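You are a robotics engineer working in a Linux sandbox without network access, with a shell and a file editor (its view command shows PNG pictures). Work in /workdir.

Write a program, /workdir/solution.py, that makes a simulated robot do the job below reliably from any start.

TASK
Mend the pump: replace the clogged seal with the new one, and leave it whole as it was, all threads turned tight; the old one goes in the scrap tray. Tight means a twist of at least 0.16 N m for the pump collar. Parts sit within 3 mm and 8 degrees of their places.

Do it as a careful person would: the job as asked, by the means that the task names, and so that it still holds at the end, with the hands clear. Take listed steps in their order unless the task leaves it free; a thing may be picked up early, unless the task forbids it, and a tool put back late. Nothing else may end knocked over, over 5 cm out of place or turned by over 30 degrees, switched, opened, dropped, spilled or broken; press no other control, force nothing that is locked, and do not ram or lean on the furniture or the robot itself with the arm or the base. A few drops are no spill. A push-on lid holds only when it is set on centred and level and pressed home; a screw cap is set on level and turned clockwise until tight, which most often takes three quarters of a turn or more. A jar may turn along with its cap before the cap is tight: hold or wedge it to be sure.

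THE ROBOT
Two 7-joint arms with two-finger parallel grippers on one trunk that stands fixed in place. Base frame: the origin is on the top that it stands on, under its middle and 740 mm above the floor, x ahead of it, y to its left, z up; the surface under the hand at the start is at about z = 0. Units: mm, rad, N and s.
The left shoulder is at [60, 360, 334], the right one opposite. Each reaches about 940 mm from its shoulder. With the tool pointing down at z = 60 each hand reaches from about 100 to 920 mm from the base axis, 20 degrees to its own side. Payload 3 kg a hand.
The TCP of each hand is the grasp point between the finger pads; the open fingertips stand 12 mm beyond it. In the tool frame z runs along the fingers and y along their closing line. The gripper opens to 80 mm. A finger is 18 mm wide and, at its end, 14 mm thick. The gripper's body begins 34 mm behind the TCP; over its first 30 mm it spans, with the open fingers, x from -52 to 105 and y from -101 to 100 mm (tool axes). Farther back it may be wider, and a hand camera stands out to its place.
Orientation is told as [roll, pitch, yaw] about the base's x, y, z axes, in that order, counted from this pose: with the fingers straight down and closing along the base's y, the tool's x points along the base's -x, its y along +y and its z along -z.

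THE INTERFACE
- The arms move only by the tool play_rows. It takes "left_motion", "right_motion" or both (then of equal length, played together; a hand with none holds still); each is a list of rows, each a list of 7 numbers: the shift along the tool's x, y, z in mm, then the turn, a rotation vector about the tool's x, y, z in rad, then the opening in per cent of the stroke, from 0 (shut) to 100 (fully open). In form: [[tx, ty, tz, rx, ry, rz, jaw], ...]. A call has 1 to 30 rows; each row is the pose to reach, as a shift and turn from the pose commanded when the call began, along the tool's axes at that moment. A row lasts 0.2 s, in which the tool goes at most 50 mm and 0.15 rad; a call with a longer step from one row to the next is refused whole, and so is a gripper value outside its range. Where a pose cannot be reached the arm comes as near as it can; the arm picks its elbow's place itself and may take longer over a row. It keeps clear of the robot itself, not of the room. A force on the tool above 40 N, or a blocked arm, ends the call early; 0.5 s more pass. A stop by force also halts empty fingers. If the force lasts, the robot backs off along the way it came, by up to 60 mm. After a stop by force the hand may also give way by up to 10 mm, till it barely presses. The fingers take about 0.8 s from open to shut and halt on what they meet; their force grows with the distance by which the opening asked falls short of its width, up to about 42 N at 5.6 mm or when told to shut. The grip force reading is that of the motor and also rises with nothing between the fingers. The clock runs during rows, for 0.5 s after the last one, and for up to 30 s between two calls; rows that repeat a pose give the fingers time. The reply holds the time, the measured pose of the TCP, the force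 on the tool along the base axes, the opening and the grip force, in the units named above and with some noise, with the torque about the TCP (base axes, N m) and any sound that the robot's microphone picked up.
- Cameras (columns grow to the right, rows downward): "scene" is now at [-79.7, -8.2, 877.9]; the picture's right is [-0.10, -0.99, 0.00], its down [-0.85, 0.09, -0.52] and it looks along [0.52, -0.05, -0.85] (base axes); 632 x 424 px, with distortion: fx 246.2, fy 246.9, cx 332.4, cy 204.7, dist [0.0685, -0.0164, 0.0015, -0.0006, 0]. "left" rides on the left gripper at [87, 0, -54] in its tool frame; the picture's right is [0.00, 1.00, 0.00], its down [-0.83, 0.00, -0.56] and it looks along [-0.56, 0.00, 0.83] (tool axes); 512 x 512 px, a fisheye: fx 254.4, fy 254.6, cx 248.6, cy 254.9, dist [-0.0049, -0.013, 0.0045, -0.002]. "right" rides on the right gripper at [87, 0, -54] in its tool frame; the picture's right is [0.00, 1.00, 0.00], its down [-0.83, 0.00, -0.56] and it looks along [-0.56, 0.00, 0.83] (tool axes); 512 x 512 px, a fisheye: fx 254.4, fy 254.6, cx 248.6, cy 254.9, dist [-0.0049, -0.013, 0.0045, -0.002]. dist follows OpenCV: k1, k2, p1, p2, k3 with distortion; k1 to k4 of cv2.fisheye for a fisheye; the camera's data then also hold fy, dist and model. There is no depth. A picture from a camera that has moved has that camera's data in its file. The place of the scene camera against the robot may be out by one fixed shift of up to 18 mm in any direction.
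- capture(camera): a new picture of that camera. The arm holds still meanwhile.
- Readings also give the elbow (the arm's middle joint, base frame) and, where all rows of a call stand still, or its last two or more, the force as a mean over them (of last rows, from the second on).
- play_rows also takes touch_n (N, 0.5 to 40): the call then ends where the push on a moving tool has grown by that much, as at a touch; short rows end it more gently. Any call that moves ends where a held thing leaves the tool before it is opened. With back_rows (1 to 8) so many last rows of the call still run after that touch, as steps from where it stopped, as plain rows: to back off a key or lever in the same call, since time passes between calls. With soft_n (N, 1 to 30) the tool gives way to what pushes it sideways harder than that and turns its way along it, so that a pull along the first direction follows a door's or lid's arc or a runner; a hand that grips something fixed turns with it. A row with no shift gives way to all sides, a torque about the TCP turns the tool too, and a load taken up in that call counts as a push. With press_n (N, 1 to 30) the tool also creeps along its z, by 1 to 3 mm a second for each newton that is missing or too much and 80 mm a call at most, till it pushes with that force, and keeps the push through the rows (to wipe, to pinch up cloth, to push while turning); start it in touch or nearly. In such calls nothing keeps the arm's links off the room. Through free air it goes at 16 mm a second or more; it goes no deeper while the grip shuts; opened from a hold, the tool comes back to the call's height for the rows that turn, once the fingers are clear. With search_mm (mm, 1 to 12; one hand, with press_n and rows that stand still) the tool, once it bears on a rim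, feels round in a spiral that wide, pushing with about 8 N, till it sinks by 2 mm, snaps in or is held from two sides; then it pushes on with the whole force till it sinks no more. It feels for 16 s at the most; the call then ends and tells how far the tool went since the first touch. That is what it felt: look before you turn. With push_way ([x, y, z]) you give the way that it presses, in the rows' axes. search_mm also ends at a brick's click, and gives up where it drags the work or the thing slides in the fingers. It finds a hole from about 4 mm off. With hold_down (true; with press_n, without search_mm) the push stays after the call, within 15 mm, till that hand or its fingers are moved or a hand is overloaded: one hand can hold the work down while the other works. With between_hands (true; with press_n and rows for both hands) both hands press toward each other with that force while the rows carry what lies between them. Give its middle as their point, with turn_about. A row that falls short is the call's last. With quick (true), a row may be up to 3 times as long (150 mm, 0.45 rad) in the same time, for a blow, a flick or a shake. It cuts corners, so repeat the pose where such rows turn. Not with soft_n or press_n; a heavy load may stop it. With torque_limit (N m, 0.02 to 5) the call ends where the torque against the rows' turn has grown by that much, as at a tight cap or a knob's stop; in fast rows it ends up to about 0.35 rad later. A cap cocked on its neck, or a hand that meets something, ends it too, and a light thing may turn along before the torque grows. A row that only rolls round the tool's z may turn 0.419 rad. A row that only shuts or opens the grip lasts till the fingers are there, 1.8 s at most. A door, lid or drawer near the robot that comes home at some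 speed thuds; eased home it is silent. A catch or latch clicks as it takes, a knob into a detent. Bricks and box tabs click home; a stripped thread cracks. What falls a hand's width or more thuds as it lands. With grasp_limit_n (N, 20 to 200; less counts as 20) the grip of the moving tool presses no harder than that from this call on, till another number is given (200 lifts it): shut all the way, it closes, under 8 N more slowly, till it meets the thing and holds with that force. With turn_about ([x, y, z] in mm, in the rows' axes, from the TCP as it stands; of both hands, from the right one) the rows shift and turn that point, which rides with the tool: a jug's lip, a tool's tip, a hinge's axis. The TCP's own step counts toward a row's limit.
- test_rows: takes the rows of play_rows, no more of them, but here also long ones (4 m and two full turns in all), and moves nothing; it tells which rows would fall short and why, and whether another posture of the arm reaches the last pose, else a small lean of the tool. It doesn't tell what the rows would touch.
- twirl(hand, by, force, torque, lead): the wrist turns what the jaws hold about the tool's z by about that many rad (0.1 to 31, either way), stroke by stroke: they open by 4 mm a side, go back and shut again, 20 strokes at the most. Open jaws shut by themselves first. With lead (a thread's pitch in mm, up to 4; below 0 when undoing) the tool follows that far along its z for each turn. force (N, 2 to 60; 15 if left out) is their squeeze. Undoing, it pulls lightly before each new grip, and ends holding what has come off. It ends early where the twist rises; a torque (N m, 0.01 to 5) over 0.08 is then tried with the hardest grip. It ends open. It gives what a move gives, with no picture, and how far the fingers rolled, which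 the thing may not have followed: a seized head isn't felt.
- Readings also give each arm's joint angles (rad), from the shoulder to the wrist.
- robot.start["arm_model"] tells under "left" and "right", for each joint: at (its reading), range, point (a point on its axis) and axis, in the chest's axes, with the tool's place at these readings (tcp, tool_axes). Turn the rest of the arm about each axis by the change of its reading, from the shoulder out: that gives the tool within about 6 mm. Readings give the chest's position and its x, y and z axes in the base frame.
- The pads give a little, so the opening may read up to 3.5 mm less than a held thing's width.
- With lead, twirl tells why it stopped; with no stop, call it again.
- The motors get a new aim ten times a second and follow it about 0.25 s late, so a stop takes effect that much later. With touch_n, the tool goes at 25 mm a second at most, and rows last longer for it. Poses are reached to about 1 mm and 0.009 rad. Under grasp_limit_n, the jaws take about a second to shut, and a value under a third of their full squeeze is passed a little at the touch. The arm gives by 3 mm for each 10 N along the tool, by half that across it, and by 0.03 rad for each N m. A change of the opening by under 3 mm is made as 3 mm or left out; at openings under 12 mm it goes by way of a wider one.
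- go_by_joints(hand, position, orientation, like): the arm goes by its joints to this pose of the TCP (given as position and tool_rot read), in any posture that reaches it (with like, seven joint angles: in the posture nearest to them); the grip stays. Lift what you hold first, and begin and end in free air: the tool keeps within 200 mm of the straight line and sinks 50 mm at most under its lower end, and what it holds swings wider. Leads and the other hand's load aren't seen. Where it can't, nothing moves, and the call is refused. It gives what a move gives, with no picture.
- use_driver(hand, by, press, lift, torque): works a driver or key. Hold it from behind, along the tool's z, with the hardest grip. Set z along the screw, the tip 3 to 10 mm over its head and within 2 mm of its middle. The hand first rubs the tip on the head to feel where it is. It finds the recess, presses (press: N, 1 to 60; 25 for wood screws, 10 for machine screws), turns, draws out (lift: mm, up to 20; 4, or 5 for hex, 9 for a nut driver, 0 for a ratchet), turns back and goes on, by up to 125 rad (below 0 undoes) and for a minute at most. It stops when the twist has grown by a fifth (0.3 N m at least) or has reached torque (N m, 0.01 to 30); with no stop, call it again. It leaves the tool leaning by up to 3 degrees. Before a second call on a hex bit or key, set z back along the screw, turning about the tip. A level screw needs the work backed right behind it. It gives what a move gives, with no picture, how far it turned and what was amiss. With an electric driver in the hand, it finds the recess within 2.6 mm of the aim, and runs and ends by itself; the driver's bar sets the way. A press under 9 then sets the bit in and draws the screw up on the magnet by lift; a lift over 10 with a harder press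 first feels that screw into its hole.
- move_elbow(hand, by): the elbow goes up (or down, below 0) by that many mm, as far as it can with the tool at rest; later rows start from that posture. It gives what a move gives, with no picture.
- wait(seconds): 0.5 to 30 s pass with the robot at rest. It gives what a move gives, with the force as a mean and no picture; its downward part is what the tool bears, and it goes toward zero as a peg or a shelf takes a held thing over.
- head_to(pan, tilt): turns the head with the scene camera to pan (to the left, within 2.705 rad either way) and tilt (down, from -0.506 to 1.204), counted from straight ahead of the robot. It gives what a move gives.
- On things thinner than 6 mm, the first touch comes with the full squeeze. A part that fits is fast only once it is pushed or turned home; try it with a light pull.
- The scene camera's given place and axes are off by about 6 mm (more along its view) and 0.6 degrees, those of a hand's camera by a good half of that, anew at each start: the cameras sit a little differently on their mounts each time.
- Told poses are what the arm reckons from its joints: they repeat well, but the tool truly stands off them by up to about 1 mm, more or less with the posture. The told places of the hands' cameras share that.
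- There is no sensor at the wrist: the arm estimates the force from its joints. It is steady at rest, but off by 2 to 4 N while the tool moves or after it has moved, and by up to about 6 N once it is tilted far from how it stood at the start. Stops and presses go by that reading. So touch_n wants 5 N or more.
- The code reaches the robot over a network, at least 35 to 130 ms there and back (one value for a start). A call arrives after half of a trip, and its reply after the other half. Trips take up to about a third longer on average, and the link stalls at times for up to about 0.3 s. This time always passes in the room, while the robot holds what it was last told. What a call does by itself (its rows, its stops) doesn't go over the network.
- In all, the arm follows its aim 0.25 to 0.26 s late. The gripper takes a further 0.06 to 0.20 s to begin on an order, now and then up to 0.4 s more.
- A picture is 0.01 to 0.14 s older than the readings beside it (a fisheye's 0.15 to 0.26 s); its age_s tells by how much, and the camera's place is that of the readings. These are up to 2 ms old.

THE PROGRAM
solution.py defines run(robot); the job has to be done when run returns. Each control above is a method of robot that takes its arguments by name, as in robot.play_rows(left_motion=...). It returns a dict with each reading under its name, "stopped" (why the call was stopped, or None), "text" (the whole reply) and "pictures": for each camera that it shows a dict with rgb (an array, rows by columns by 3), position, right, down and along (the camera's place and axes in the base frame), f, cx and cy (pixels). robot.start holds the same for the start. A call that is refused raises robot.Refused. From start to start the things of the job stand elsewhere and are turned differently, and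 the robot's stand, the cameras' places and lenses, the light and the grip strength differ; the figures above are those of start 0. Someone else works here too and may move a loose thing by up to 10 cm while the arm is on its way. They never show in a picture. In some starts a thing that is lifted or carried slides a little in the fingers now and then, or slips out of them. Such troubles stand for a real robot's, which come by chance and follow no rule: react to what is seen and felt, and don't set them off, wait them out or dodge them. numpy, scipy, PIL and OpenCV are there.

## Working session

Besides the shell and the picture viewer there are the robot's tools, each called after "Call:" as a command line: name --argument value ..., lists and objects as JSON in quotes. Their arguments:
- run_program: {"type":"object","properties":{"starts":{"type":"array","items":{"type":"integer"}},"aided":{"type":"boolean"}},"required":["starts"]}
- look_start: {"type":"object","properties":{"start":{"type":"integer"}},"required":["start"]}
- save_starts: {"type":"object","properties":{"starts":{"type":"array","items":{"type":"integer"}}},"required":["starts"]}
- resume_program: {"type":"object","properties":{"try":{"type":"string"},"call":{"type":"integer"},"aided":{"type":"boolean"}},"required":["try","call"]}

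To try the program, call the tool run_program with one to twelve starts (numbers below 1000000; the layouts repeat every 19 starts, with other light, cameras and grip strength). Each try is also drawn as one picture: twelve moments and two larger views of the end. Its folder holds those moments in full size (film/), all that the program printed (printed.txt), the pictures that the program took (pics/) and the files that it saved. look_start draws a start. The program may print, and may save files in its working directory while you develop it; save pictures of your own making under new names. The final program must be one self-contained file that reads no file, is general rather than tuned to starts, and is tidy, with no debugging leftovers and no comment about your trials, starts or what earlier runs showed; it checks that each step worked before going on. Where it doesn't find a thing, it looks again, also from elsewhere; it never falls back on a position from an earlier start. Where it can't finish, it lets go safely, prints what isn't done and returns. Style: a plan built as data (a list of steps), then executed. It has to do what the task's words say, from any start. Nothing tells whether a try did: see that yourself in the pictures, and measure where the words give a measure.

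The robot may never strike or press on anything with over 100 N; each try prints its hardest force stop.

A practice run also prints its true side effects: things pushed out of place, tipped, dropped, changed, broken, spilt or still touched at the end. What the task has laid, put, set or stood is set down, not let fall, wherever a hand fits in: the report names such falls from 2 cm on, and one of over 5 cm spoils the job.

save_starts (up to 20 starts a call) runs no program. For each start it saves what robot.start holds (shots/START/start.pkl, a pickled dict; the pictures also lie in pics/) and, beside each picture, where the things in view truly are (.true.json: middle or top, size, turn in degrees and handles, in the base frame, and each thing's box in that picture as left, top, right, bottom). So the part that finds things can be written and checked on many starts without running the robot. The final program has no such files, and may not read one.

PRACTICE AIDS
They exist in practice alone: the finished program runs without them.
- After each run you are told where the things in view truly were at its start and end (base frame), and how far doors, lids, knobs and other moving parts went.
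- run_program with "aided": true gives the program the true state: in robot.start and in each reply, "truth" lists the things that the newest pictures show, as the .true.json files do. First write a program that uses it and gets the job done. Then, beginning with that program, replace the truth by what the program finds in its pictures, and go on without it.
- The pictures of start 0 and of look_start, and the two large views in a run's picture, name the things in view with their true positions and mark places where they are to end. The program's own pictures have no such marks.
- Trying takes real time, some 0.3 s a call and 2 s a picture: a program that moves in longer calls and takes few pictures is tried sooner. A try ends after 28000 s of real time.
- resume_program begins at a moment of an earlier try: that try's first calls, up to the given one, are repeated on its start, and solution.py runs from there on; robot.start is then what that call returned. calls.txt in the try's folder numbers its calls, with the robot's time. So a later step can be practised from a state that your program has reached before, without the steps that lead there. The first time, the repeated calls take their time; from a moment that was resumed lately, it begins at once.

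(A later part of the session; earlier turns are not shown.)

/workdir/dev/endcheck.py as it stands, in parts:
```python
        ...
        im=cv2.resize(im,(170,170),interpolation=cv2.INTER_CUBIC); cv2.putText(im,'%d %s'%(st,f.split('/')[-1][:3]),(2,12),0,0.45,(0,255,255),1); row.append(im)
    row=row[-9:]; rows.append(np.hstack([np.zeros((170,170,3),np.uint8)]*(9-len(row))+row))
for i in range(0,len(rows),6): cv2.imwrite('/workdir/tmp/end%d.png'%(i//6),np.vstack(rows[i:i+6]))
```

View /workdir/tmp/end0.png

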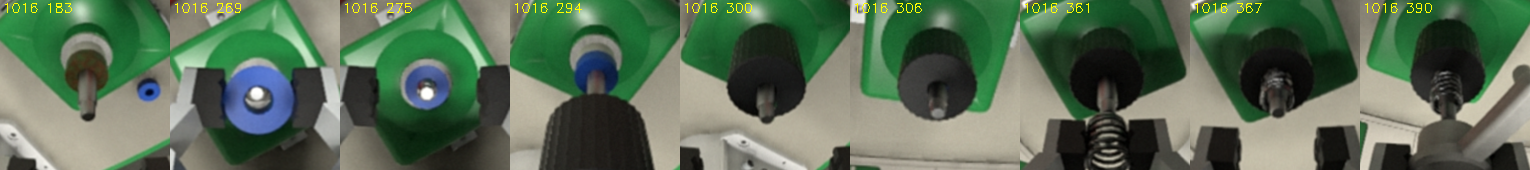

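```bash
cd /workdir; grep -B14 "turn the collar tight: done" runs/044_start404/log.txt | cut -c1-230; echo; grep -B14 "turn the collar tight: done" runs/044_start410/log.txt | cut -c1-230; echo; for d in runs/044*; do grep -B14 "turn the collar tight: done" $d/log.txt | grep '| play_rows' | sed -E 's/^ *[0-9]+ +\| play_rows //' | sed -E 's/[0-9]+(\.[0-9]+)?/N/g' | cut -c1-120; done | sort | uniq -c | sort -rn | head; cat src/z_t2.py src/z_t1.py src/z_res.py; ls runs | cut -c1-3 | uniq -c | tr '\n' ' '
```

```text
 360    glance leaflet 0.23 tray 0.96
 361   station right [171.3 150.  130. ] [-170.    0.    0.]
 365    see #34 right collar True [170.4 149.8   0. ] shift [-0.9 -0.2  0. ] err [-0.6 -0.2  0. ] yaw -112.7 [0.63] 
 372    lower right to 130.0: -0.3 [-0.2, 0.0, 0.9]
 384    spin -4.01 of -4.00 True [170.9 150.1 126.8] [0.09, -0.04, 0.0] [1.6, -0.4, 3.9] z 89.0
 397    spin -4.00 of -4.00 True [170.9 150.  123.9] [0.1, -0.1, -0.03] [-0.8, -1.1, 1.2] z 87.1
 409    spin -4.00 of -4.00 True [170.7 149.9 121.8] [-0.1, 0.0, 0.04] [-1.3, 0.4, 1.0] z 85.2
 422    spin -4.00 of -4.00 True [170.7 149.7 119.3] [-0.06, 0.04, 0.03] [-0.8, 1.1, -3.0] z 83.3
 434    | play_rows stopped in row 22 (right hand): the torque grew by the amount asked; the commanded pose is now the measured one
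 434    spin -2.87 of -4.00 False [170.4 150.4 118.9] [-0.02, 0.02, -0.13] [-0.1, -0.1, 1.8] z 81.4
 442    | play_rows stopped in row 9 (right hand): the torque grew by the amount asked; the commanded pose is now the measured one
 442    spin -0.15 of -0.50 False [170.7 150.5 118.7] [0.05, 0.01, 0.1] [-0.1, -0.2, 0.8] z 80.0
 448    | play_rows stopped in row 10 (right hand): the torque grew by the amount asked; the commanded pose is now the measured one
 448    spin -0.16 of -0.50 False [170.5 150.3 118.6] [0.03, 0.02, 0.07] [-0.3, 0.5, 0.5] z 80.0
 451 turn the collar tight: done

 329    glance leaflet 0.54 tray 0.00
 331   station right [119.9 100.8 130. ] [165.   0.   0.]
 338    see #33 right collar True [120.1 100.    0. ] shift [ 0.3 -0.8  0. ] err [ 0.1 -0.   0. ] yaw 160.0 [0.67] 
 344    lower right to 130.0: -0.1 [0.8, 0.0, 2.1]
 358    spin -4.00 of -4.00 True [120.  100.1 126.9] [-0.12, 0.03, -0.05] [1.0, 0.0, 4.3] z 89.0
 374    spin -4.00 of -4.00 True [119.9 100.1 124.3] [-0.06, 0.15, -0.03] [-1.3, -0.7, 3.9] z 87.1
 386    spin -4.00 of -4.00 True [120.7 100.1 121.7] [-0.14, 0.24, -0.09] [1.5, -0.6, 2.2] z 85.2
 398    spin -4.00 of -4.00 True [120.5  99.8 119.6] [0.0, 0.18, -0.21] [-0.2, 0.1, 0.1] z 83.3
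 411    | play_rows stopped in row 21 (right hand): the torque grew by the amount asked; the commanded pose is now the measured one
 411    spin -2.83 of -4.00 False [119.8 100.1 119.1] [-0.07, 0.12, -0.29] [0.2, -0.9, 0.5] z 81.4
 417    | play_rows stopped in row 3 (right hand): the torque grew by the amount asked; the commanded pose is now the measured one
 417    spin -0.04 of -0.50 False [120.1 100.  119.2] [-0.11, 0.05, 0.01] [-0.4, -0.3, 0.9] z 80.0
 424    | play_rows stopped in row 7 (right hand): the torque grew by the amount asked; the commanded pose is now the measured one
 424    spin -0.10 of -0.50 False [119.7 100.  119.1] [-0.03, 0.06, 0.0] [-0.1, -0.1, 1.2] z 80.0
 426 turn the collar tight: done

     30 stopped in row N (right hand): the torque grew by the amount asked; the commanded pose is now the measured one
      3 stopped in row N (left hand): the torque grew by the amount asked; the commanded pose is now the measured one

def run(robot):
    job=Job(robot); job.survey(); b=job.body; P=job.planner; rng=np.random.default_rng(0); h='right'
    b.jaws(h,80); out=[]
    st=P.stations(h,np.array([200.,-120,220]),facing(YAWS[24:30],-30*DEG),0,gripper_balls(80),(),[])[0]; b.approach(st)
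    p0,a0=b.pose(h)
    for k in range(260):
        bearing=rng.uniform(-110,30)*DEG; pitch=rng.choice([-51,-42,-30,30])*DEG
        yaw=bearing+math.pi*(pitch<0)+rng.uniform(-35,35)*DEG; ax=facing(yaw,pitch); out_=np.array([math.cos(bearing),math.sin(bearing),0])
        side=rng.uniform(-22,22)*np.cross(UP,out_)
        pts=[out_*r+side+20*UP for r in (170,50)]
        rows=[[*((p-p0)@a0),*Rotation.from_matrix(a0.T@ax).as_rotvec(),100] for p in pts]
        try: t=robot.test_rows(right_motion=rows)['text']
        except robot.Refused as e: t='REFUSED '+str(e)
        out.append(dict(pts=[p.tolist() for p in pts],ax=ax.tolist(),t=t))
        if k<6: builtins.print(t[:600])
    json.dump(out,open('probe.json','w'))
def run(robot):
    job=restore(robot,'030_start300',40); b=job.body; h='right'
    print(' ',b.pose(h)[0],tr(job,'head',h))
    for i in range(11):
        b.slide(h,-2*UP,pace=1,stay=2)
        print(' ',i,b.pose(h)[0],b.now[h+'_wrist_force'],b.now[h+'_wrist_torque'],b.width(h),tr(job,'head',h))

def restore(robot, TRY, N):
    """state of look N (1-based) of a try"""
    import pickle
    L=json.load(open('/workdir/runs/%s/looks.json'%TRY))[N-1]
    print('start keys',[k for k in robot.start if not k.startswith(('left_','right_'))])
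    if 'arm_model' not in robot.start:
        s=pickle.load(open('/workdir/shots/0/start.pkl','rb'))
        for k in ('arm_model','chest position'): robot.start.setdefault(k,s[k])
    job=Job(robot); job.things.clear(); job.lost=set()
    for n,t in L['things'].items(): job.things[n]=Thing(np.array(t[:3]),t[3],tuple(t[4]))
    job.eyes.mounts={k:tuple(np.array(x) for x in m) for k,m in L['mounts'].items()}
    if L['hold']:
        n,h,p,a,r,f=L['hold']; job.hold=Hold(n,h,np.array(p),np.array(a),np.array(r),f); job.body.load[h]=job.hold.balls(); job.body.opening[h]=0
    return job
def tr(job,name,cam='scene'):
    r=job.body.call('capture',camera=cam)
    for t in r['truth']:
        if t['name']==NAMES[name]: return {k:v for k,v in t.items() if k not in ('name','box','size')}
      1 002       1 003       1 004       1 005       1 006       1 007       1 008       1 009       1 010       1 011       1 012       1 013       1 014       1 015       1 016       1 017       2 019       6 020       1 021       6 022      12 023       3 024       3 025      12 026      12 027      12 028       6 029       8 030       1 031      12 032      12 033       4 034      12 035       1 036      12 037      12 038      12 039       1 040       1 041       4 042      12 043      12 044      12 045      12 046      12 047 
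```

Call:
run_program --starts '[20417,31562,47113,58230,66049,71886,83395,94721,105538,216174,327950,438607]' --aided false

```text
start 20417: the program ran to its end; ended at 496 s after 304 calls; force stops 0; side effects: none; picture: runs/048_start20417/film.png
truly, at the start (base frame, mm): new seal middle [211.0, 0.0, 8.0], turned 14.0 degrees; pump collar middle [120.0, 100.0, 100.0], turned -90.0 degrees; pump head middle [102.0, 100.0, 154.0], turned -90.0 degrees; scrap tray top [181.0, -115.0, 4.0], turned -170.0 degrees; pump leaflet middle [434.0, 90.0, 133.0], turned -89.0 degrees; scrap tray middle [181.0, -115.0, 13.0], turned -170.0 degrees
truly, at the end (base frame, mm): new seal middle [120.0, 100.0, 109.0], turned 29.0 degrees; pump collar middle [120.0, 100.0, 100.0], turned 128.0 degrees; pump head middle [102.0, 100.0, 154.0], turned -90.0 degrees; clogged seal middle [179.0, -116.0, 12.0], turned -90.0 degrees; scrap tray top [181.0, -115.0, 4.0], turned -170.0 degrees
look over the table: done
find the pump: done
pull the head off: done
set the head aside: done
set the spring aside: done
unscrew the collar: done
set the collar aside: done
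put the clogged seal in the scrap tray: done
fit the new seal: done
set the collar on: done
turn the collar tight: done
put the spring back: done
press the head on: done
check the spout: done
take the hands clear: done
The pump is mended.

start 31562: the program ran to its end; ended at 595 s after 346 calls; force stops 0; side effects: none; picture: runs/048_start31562/film.png
truly, at the start (base frame, mm): new seal middle [162.0, -59.0, 8.0], turned -179.0 degrees; pump collar middle [170.0, 150.0, 100.0], turned -90.0 degrees; pump head middle [152.0, 150.0, 154.0], turned -90.0 degrees; scrap tray top [166.0, -143.0, 4.0], turned -180.0 degrees; pump leaflet middle [359.0, 87.0, 133.0], turned -93.0 degrees; green paint jug middle [170.0, 150.0, 46.0], turned -90.0 degrees
truly, at the end (base frame, mm): pump plunger middle [170.0, 150.0, 105.0], turned -91.0 degrees; new seal middle [170.0, 150.0, 109.0], turned -74.0 degrees; pump spring middle [170.0, 151.0, 131.0], turned -34.0 degrees; pump collar middle [170.0, 150.0, 100.0], turned -63.0 degrees; pump head middle [152.0, 150.0, 154.0], turned -90.0 degrees; clogged seal middle [163.0, -144.0, 12.0], turned 85.0 degrees; scrap tray top [166.0, -143.0, 4.0], turned -180.0 degrees
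look over the table: done
find the pump: done
pull the head off: done
set the head aside: done
set the spring aside: done
unscrew the collar: done
set the collar aside: done
put the clogged seal in the scrap tray: done
fit the new seal: done
set the collar on: done
turn the collar tight: done
put the spring back: done
press the head on: done
check the spout: done
take the hands clear: done
The pump is mended.

start 47113: the program ran to its end; ended at 560 s after 330 calls; force stops 0; side effects: none; picture: runs/048_start47113/film.png
truly, at the start (base frame, mm): new seal middle [63.0, -135.0, 8.0], turned 4.0 degrees; pump collar middle [170.0, 50.0, 100.0], turned -90.0 degrees; pump head middle [152.0, 50.0, 154.0], turned -90.0 degrees; scrap tray top [233.0, -177.0, 4.0], turned -98.0 degrees; pump leaflet middle [384.0, 153.0, 133.0], turned -101.0 degrees; scrap tray middle [233.0, -177.0, 13.0], turned -98.0 degrees
truly, at the end (base frame, mm): pump barrel middle [169.0, 50.0, 64.0], turned -90.0 degrees; pump plunger middle [170.0, 50.0, 105.0], turned -90.0 degrees; new seal middle [169.0, 50.0, 109.0], turned 7.0 degrees; pump spring middle [170.0, 50.0, 131.0], turned -69.0 degrees; pump collar middle [170.0, 50.0, 100.0], turned -174.0 degrees; pump head middle [152.0, 50.0, 155.0], turned -89.0 degrees; clogged seal middle [234.0, -177.0, 12.0], turned -95.0 degrees; scrap tray top [233.0, -177.0, 4.0], turned -98.0 degrees
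look over the table: done
find the pump: done
pull the head off: done
set the head aside: done
set the spring aside: done
unscrew the collar: done
set the collar aside: done
put the clogged seal in the scrap tray: done
fit the new seal: done
set the collar on: done
turn the collar tight: done
put the spring back: done
press the head on: done
check the spout: done
take the hands clear: done
The pump is mended.

start 58230: the program ran to its end; ended at 576 s after 340 calls; force stops 0; side effects: none; picture: runs/048_start58230/film.png
truly, at the start (base frame, mm): new seal middle [166.0, -72.0, 8.0], turned -50.0 degrees; pump collar middle [120.0, 100.0, 100.0], turned -90.0 degrees; pump head middle [102.0, 100.0, 154.0], turned -90.0 degrees; scrap tray top [132.0, -172.0, 4.0], turned -21.0 degrees; pump leaflet middle [399.0, 36.0, 133.0], turned -97.0 degrees
truly, at the end (base frame, mm): pump barrel middle [120.0, 100.0, 64.0], turned -90.0 degrees; pump plunger middle [120.0, 100.0, 105.0], turned -83.0 degrees; new seal middle [120.0, 100.0, 109.0], turned -49.0 degrees; pump spring middle [120.0, 100.0, 131.0], turned -57.0 degrees; pump collar middle [120.0, 100.0, 100.0], turned -158.0 degrees; pump head middle [102.0, 100.0, 154.0], turned -91.0 degrees; clogged seal middle [135.0, -171.0, 12.0], turned 21.0 degrees; scrap tray top [132.0, -172.0, 4.0], turned -21.0 degrees
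look over the table: done
find the pump: done
pull the head off: done
set the head aside: done
set the spring aside: done
unscrew the collar: done
set the collar aside: done
put the clogged seal in the scrap tray: done
fit the new seal: done
set the collar on: done
turn the collar tight: done
put the spring back: done
press the head on: done
check the spout: done
take the hands clear: done
The pump is mended.

start 66049: the program ran to its end; ended at 548 s after 328 calls; force stops 0; side effects: none; picture: runs/048_start66049/film.png
truly, at the start (base frame, mm): new seal middle [179.0, -12.0, 8.0], turned 19.0 degrees; pump collar middle [170.0, 150.0, 100.0], turned -90.0 degrees; pump head middle [152.0, 150.0, 154.0], turned -90.0 degrees; scrap tray top [138.0, -142.0, 4.0], turned -21.0 degrees; pump leaflet middle [447.0, 143.0, 133.0], turned -107.0 degrees; green paint jug middle [170.0, 150.0, 46.0], turned -90.0 degrees
truly, at the end (base frame, mm): pump plunger middle [170.0, 150.0, 105.0], turned -91.0 degrees; new seal middle [170.0, 150.0, 109.0], turned 22.0 degrees; pump spring middle [169.0, 150.0, 131.0], turned -110.0 degrees; pump collar middle [170.0, 150.0, 100.0], turned -43.0 degrees; pump head middle [152.0, 150.0, 154.0], turned -90.0 degrees; clogged seal middle [140.0, -146.0, 12.0], turned 90.0 degrees; scrap tray top [138.0, -142.0, 4.0], turned -21.0 degrees
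look over the table: done
find the pump: done
pull the head off: done
set the head aside: done
set the spring aside: done
unscrew the collar: done
set the collar aside: done
put the clogged seal in the scrap tray: done
fit the new seal: done
set the collar on: the collar has been moved
set the collar on: done
turn the collar tight: done
put the spring back: done
press the head on: done
check the spout: done
take the hands clear: done
The pump is mended.

start 71886: the program ran to its end; ended at 595 s after 351 calls; force stops 0; side effects: none; picture: runs/048_start71886/film.png
truly, at the start (base frame, mm): new seal middle [5.0, 99.0, 8.0], turned -95.0 degrees; pump collar middle [120.0, 100.0, 100.0], turned -90.0 degrees; pump head middle [102.0, 100.0, 154.0], turned -90.0 degrees; scrap tray top [197.0, -54.0, 4.0], turned -76.0 degrees; pump leaflet middle [388.0, 140.0, 133.0], turned -84.0 degrees; scrap tray middle [197.0, -54.0, 13.0], turned -76.0 degrees; green paint jug middle [120.0, 100.0, 46.0], turned -90.0 degrees
truly, at the end (base frame, mm): pump collar middle [120.0, 100.0, 100.0], turned -146.0 degrees; pump head middle [102.0, 100.0, 154.0], turned -92.0 degrees; clogged seal middle [201.0, -55.0, 12.0], turned -97.0 degrees; scrap tray top [197.0, -54.0, 4.0], turned -76.0 degrees
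look over the table: done
find the pump: done
pull the head off: done
set the head aside: done
set the spring aside: the spring slipped out of the fingers
set the spring aside: done
unscrew the collar: done
set the collar aside: done
put the clogged seal in the scrap tray: done
fit the new seal: done
set the collar on: done
turn the collar tight: done
put the spring back: done
press the head on: done
check the spout: done
take the hands clear: done
The pump is mended.

start 83395: the program ran to its end; ended at 642 s after 402 calls; force stops 0; side effects: none; picture: runs/048_start83395/film.png
truly, at the start (base frame, mm): new seal middle [119.0, 24.0, 8.0], turned 4.0 degrees; pump collar middle [70.0, 150.0, 100.0], turned -90.0 degrees; pump head middle [52.0, 150.0, 154.0], turned -90.0 degrees; scrap tray top [100.0, -170.0, 4.0], turned -90.0 degrees; pump leaflet middle [281.0, 241.0, 133.0], turned -92.0 degrees
truly, at the end (base frame, mm): new seal middle [70.0, 150.0, 109.0], turned -1.0 degrees; pump collar middle [70.0, 150.0, 100.0], turned -38.0 degrees; pump head middle [52.0, 150.0, 154.0], turned -91.0 degrees; clogged seal middle [102.0, -172.0, 12.0], turned 8.0 degrees; scrap tray top [100.0, -170.0, 4.0], turned -90.0 degrees; pump leaflet middle [281.0, 241.0, 133.0], turned -92.0 degrees
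look over the table: done
find the pump: done
pull the head off: done
set the head aside: done
set the spring aside: done
unscrew the collar: done
set the collar aside: done
put the clogged seal in the scrap tray: done
fit the new seal: done
set the collar on: done
turn the collar tight: done
put the spring back: done
press the head on: done
check the spout: done
take the hands clear: done
The pump is mended.

start 94721: the program ran to its end; ended at 782 s after 526 calls; force stops 0; side effects: none; picture: runs/048_start94721/film.png
truly, at the start (base frame, mm): new seal middle [140.0, -11.0, 8.0], turned 129.0 degrees; pump collar middle [120.0, 200.0, 100.0], turned -90.0 degrees; pump head middle [102.0, 200.0, 154.0], turned -90.0 degrees; scrap tray top [150.0, -120.0, 4.0], turned -90.0 degrees
truly, at the end (base frame, mm): new seal middle [120.0, 200.0, 109.0], turned 132.0 degrees; pump collar middle [120.0, 200.0, 100.0], turned -24.0 degrees; pump head middle [102.0, 200.0, 153.0], turned -90.0 degrees; clogged seal middle [151.0, -122.0, 12.0], turned 95.0 degrees; scrap tray top [150.0, -120.0, 4.0], turned -90.0 degrees
look over the table: done
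find the pump: done
pull the head off: done
set the head aside: done
set the spring aside: done
unscrew the collar: done
set the collar aside: done
put the clogged seal in the scrap tray: done
fit the new seal: done
set the collar on: done
turn the collar tight: done
put the spring back: done
press the head on: done
check the spout: the spout did not point as before
check the spout: done
take the hands clear: done
The pump is mended.

start 105538: the program ran to its end; ended at 520 s after 327 calls; force stops 0; side effects: none; picture: runs/048_start105538/film.png
truly, at the start (base frame, mm): new seal middle [63.0, -135.0, 8.0], turned 4.0 degrees; pump collar middle [170.0, 50.0, 100.0], turned -90.0 degrees; pump head middle [152.0, 50.0, 154.0], turned -90.0 degrees; scrap tray top [233.0, -177.0, 4.0], turned -98.0 degrees; pump leaflet middle [384.0, 153.0, 133.0], turned -101.0 degrees; scrap tray middle [233.0, -177.0, 13.0], turned -98.0 degrees
truly, at the end (base frame, mm): pump barrel middle [170.0, 50.0, 64.0], turned -91.0 degrees; pump plunger middle [170.0, 50.0, 105.0], turned -91.0 degrees; new seal middle [170.0, 50.0, 109.0], turned 8.0 degrees; pump spring middle [170.0, 50.0, 131.0], turned -38.0 degrees; pump collar middle [170.0, 50.0, 100.0], turned -27.0 degrees; pump head middle [152.0, 49.0, 153.0], turned -89.0 degrees; clogged seal middle [233.0, -179.0, 12.0], turned -95.0 degrees; scrap tray top [233.0, -177.0, 4.0], turned -98.0 degrees
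look over the table: done
find the pump: done
pull the head off: done
set the head aside: done
set the spring aside: done
unscrew the collar: done
set the collar aside: done
put the clogged seal in the scrap tray: done
fit the new seal: done
set the collar on: the collar has been moved
set the collar on: done
turn the collar tight: done
put the spring back: done
press the head on: done
check the spout: done
take the hands clear: done
The pump is mended.

start 216174: the program ran to its end; ended at 505 s after 310 calls; force stops 0; side effects: none; picture: runs/048_start216174/film.png
truly, at the start (base frame, mm): new seal middle [211.0, 0.0, 8.0], turned 14.0 degrees; pump collar middle [120.0, 100.0, 100.0], turned -90.0 degrees; pump head middle [102.0, 100.0, 154.0], turned -90.0 degrees; scrap tray top [181.0, -115.0, 4.0], turned -170.0 degrees; pump leaflet middle [434.0, 90.0, 133.0], turned -89.0 degrees; scrap tray middle [181.0, -115.0, 13.0], turned -170.0 degrees
truly, at the end (base frame, mm): new seal middle [119.0, 100.0, 109.0], turned 28.0 degrees; pump collar middle [120.0, 100.0, 100.0], turned -175.0 degrees; pump head middle [102.0, 100.0, 154.0], turned -89.0 degrees; clogged seal middle [183.0, -115.0, 12.0], turned -104.0 degrees; scrap tray top [181.0, -115.0, 4.0], turned -170.0 degrees
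look over the table: done
find the pump: done
pull the head off: done
set the head aside: done
set the spring aside: done
unscrew the collar: done
set the collar aside: done
put the clogged seal in the scrap tray: done
fit the new seal: done
set the collar on: done
turn the collar tight: done
put the spring back: done
press the head on: done
check the spout: done
take the hands clear: done
The pump is mended.

start 327950: the program ran to its end; ended at 523 s after 312 calls; force stops 0; side effects: none; picture: runs/048_start327950/film.png
truly, at the start (base frame, mm): new seal middle [69.0, -179.0, 8.0], turned -144.0 degrees; pump collar middle [170.0, -50.0, 100.0], turned -90.0 degrees; pump head middle [152.0, -50.0, 154.0], turned -90.0 degrees; scrap tray top [233.0, -218.0, 4.0], turned 75.0 degrees; pump leaflet middle [451.0, -108.0, 133.0], turned -104.0 degrees; scrap tray middle [233.0, -218.0, 13.0], turned 75.0 degrees
truly, at the end (base frame, mm): pump spring middle [170.0, -50.0, 131.0], turned -103.0 degrees; pump collar middle [170.0, -50.0, 100.0], turned 26.0 degrees; pump head middle [152.0, -49.0, 154.0], turned -91.0 degrees; clogged seal middle [230.0, -219.0, 12.0], turned -93.0 degrees; scrap tray top [233.0, -218.0, 4.0], turned 75.0 degrees
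look over the table: done
find the pump: done
pull the head off: done
set the head aside: done
set the spring aside: done
unscrew the collar: done
set the collar aside: done
put the clogged seal in the scrap tray: done
fit the new seal: done
set the collar on: done
turn the collar tight: done
put the spring back: done
press the head on: done
check the spout: done
take the hands clear: done
The pump is mended.

start 438607: the program ran to its end; ended at 511 s after 303 calls; force stops 0; side effects: none; picture: runs/048_start438607/film.png
truly, at the start (base frame, mm): new seal middle [211.0, 0.0, 8.0], turned 14.0 degrees; pump collar middle [120.0, 100.0, 100.0], turned -90.0 degrees; pump head middle [102.0, 100.0, 154.0], turned -90.0 degrees; scrap tray top [181.0, -115.0, 4.0], turned -170.0 degrees; pump leaflet middle [434.0, 90.0, 133.0], turned -89.0 degrees; scrap tray middle [181.0, -115.0, 13.0], turned -170.0 degrees
truly, at the end (base frame, mm): new seal middle [120.0, 100.0, 109.0], turned 28.0 degrees; pump collar middle [120.0, 100.0, 100.0], turned -142.0 degrees; pump head middle [102.0, 99.0, 154.0], turned -90.0 degrees; clogged seal middle [183.0, -117.0, 12.0], turned 84.0 degrees; scrap tray top [181.0, -115.0, 4.0], turned -170.0 degrees
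look over the table: done
find the pump: done
pull the head off: done
set the head aside: done
set the spring aside: done
unscrew the collar: done
set the collar aside: done
put the clogged seal in the scrap tray: done
fit the new seal: done
set the collar on: done
turn the collar tight: done
put the spring back: done
press the head on: done
check the spout: done
take the hands clear: done
The pump is mended.
```

```bash
cd /workdir; cmp solution.py runs/048_start438607/solution.py && echo "solution.py is the file that ran"; sed 's/row=row\[-9:\]/row=row[-9:] if st!=94721 else row[-14:-5]/' dev/endcheck.py > tmp/ec2.py; python3 tmp/ec2.py '048*'; python3 - <<'E'
import cv2,glob,numpy as np
ims=[]
for d in sorted(glob.glob('/workdir/runs/048_*')):
    im=cv2.imread(sorted(glob.glob(d+'/film/*.png'))[-1])
    im=cv2.resize(im,(380,255),interpolation=cv2.INTER_AREA); cv2.putText(im,d.split('start')[-1],(150,16),0,0.55,(0,255,255),2); ims.append(im)
cv2.imwrite('/workdir/tmp/ends_all.png',np.vstack([np.hstack(ims[i:i+4]) for i in range(0,12,4)]))
E
grep -h -v -E ": done$|The pump is mended" runs/04[678]_*/printed.txt | sort | uniq -c; grep -l "The pump is mended" runs/04[678]_*/printed.txt | wc -l; awk 'length>120' solution.py | wc -l; grep -n -E "truth|open\(|pickle|json|imread|imwrite" solution.py
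```

```text
solution.py is the file that ran
      2 check the spout: the spout did not point as before
      1 fit the new seal: the new seal has been moved
      1 press the head on: the head is not where it was
      1 pull the head off: the head does not come off
      1 put the spring back: the spring has been moved
      4 set the collar on: the collar has been moved
      1 set the spring aside: the spring slipped out of the fingers
36
0
```

View /workdir/tmp/end0.png

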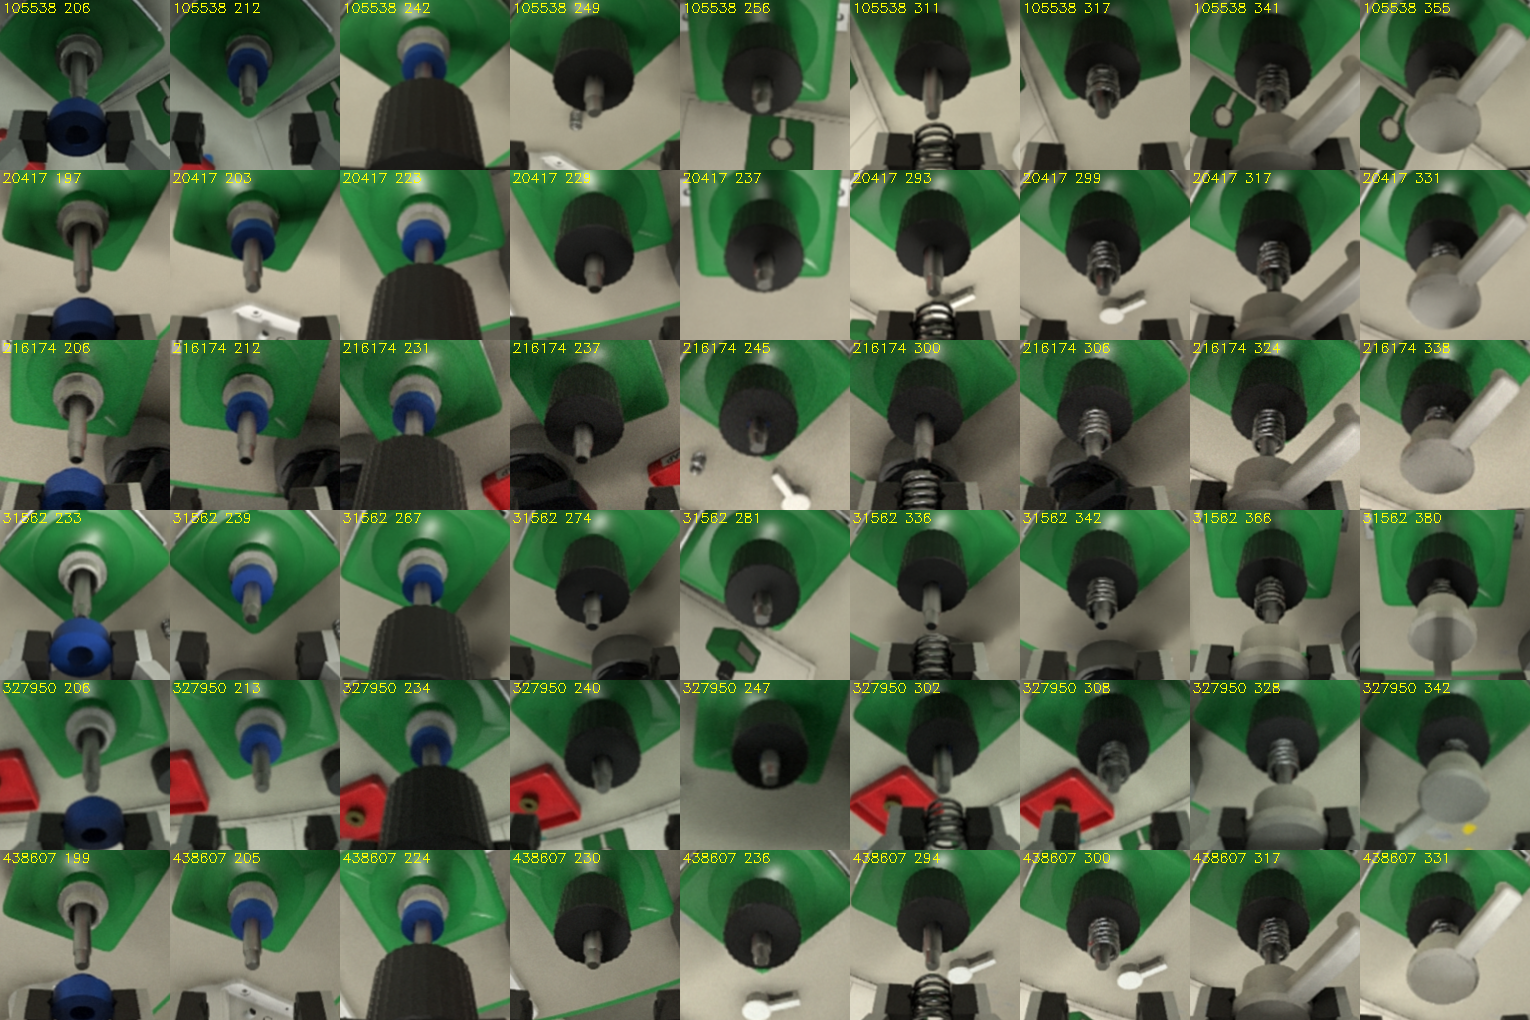

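View /workdir/tmp/end1.png

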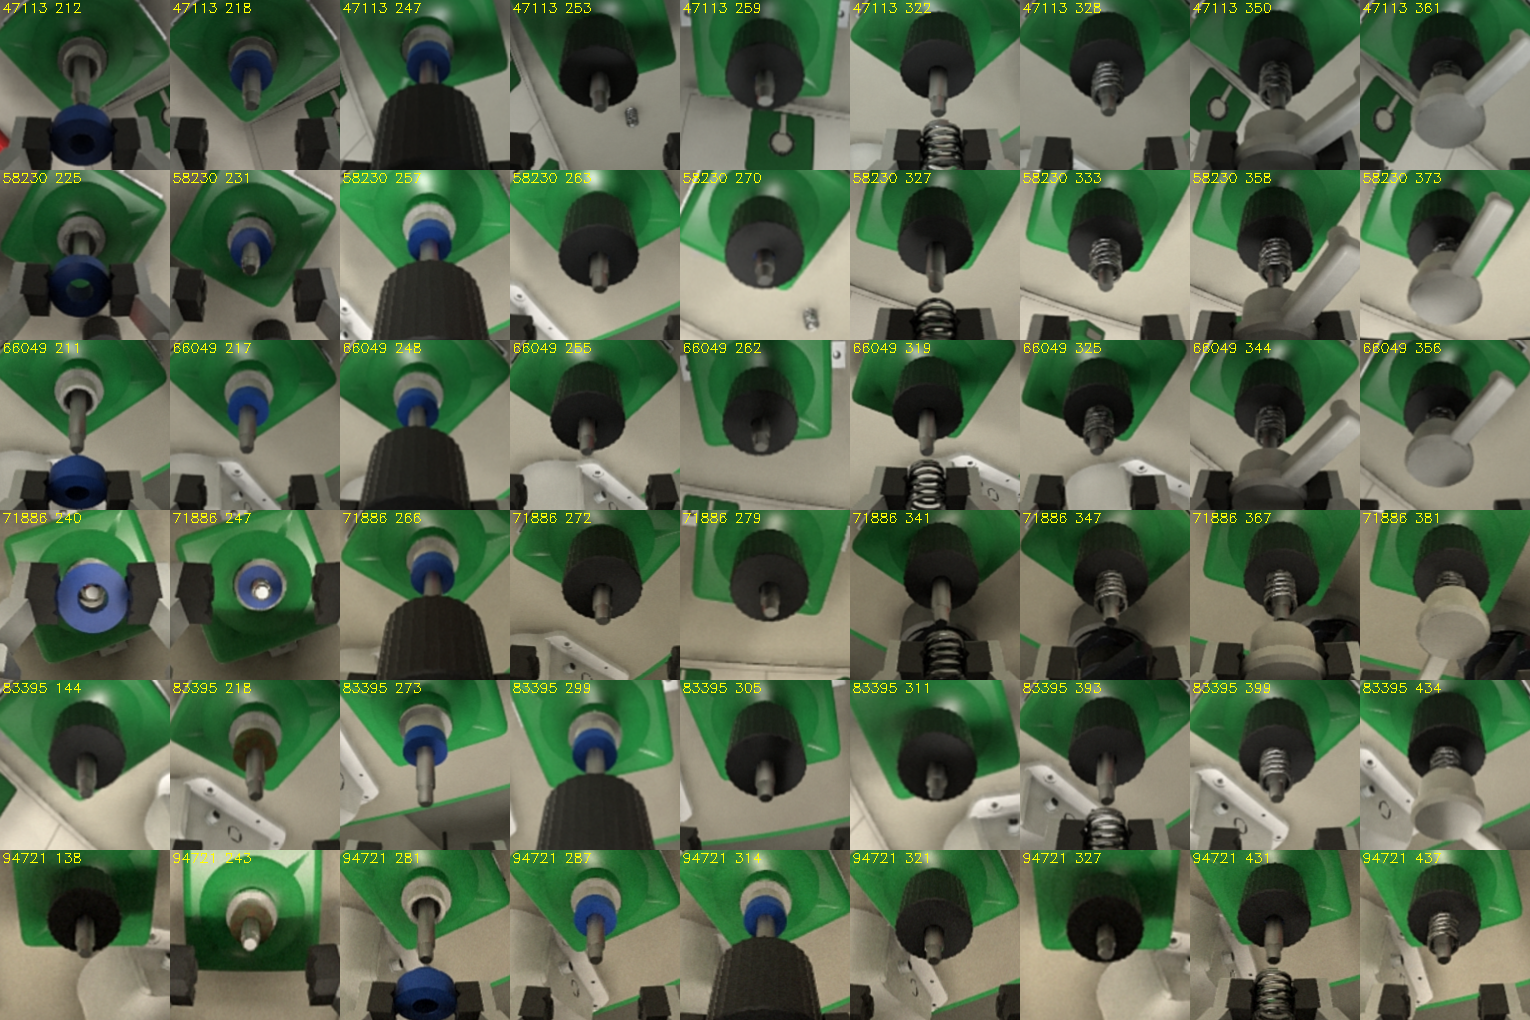

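View /workdir/tmp/ends_all.png

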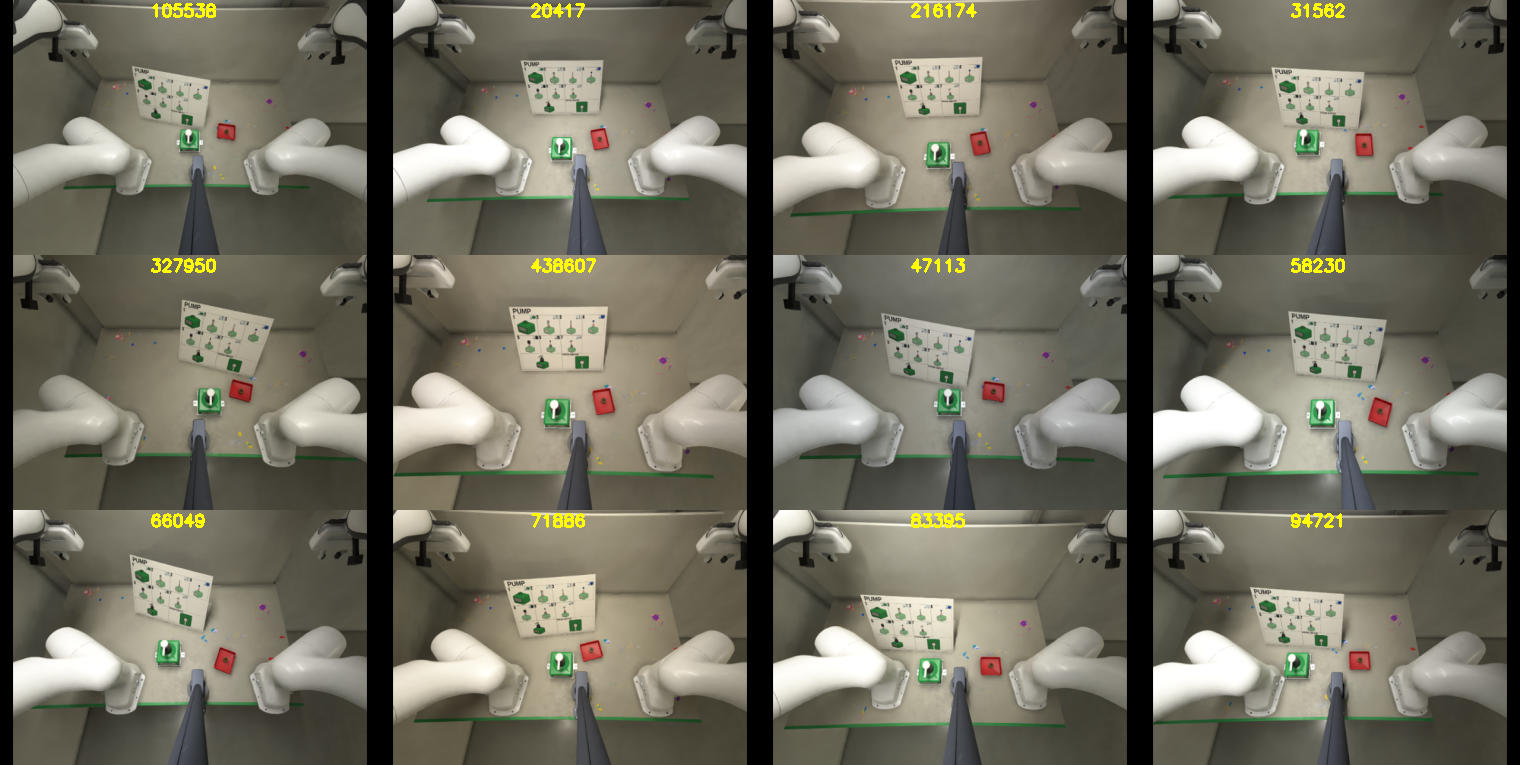

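View /workdir/runs/048_start71886/film.png

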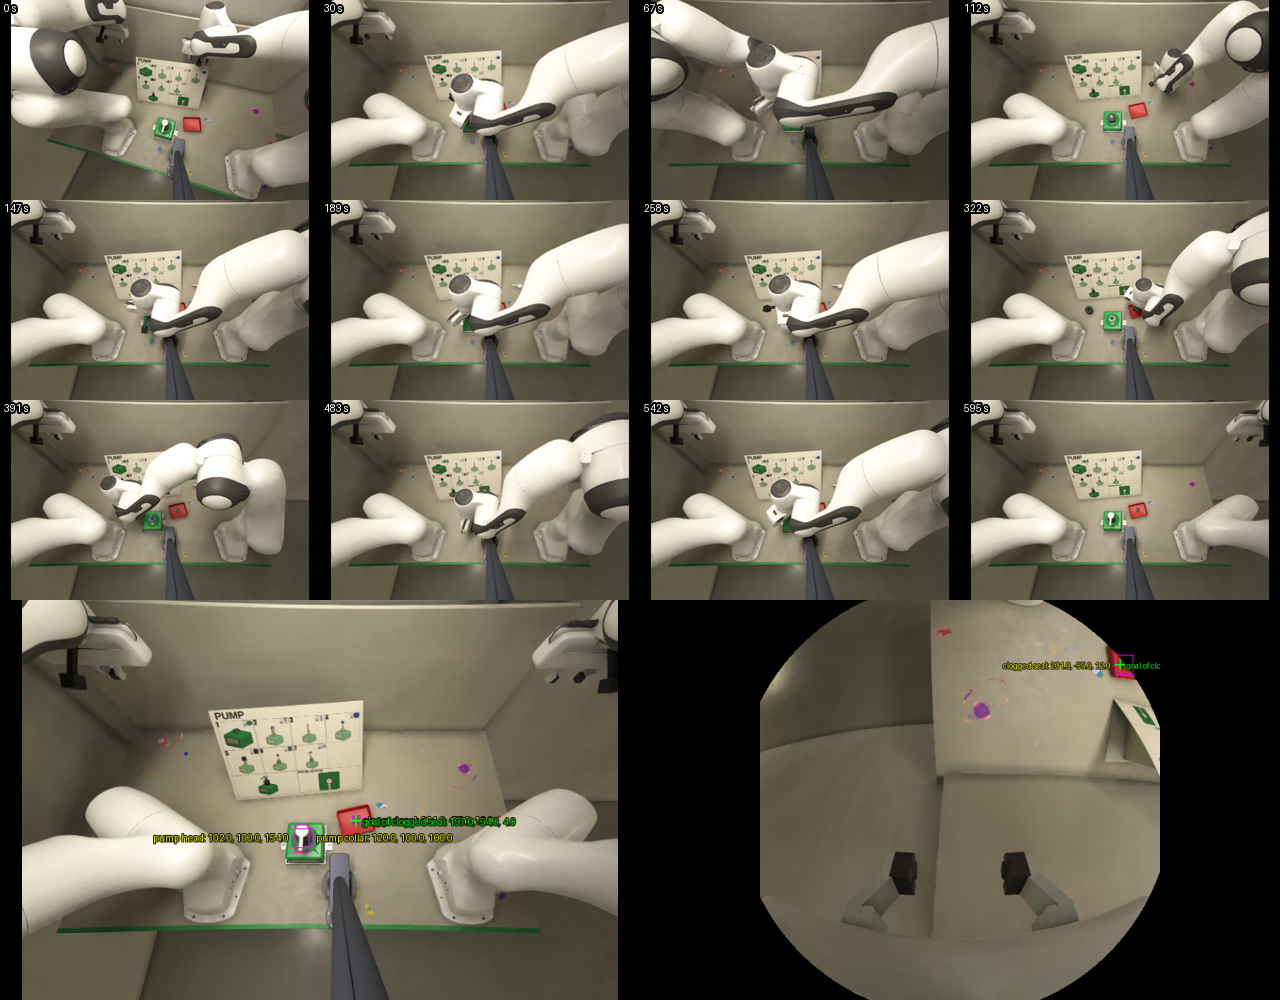

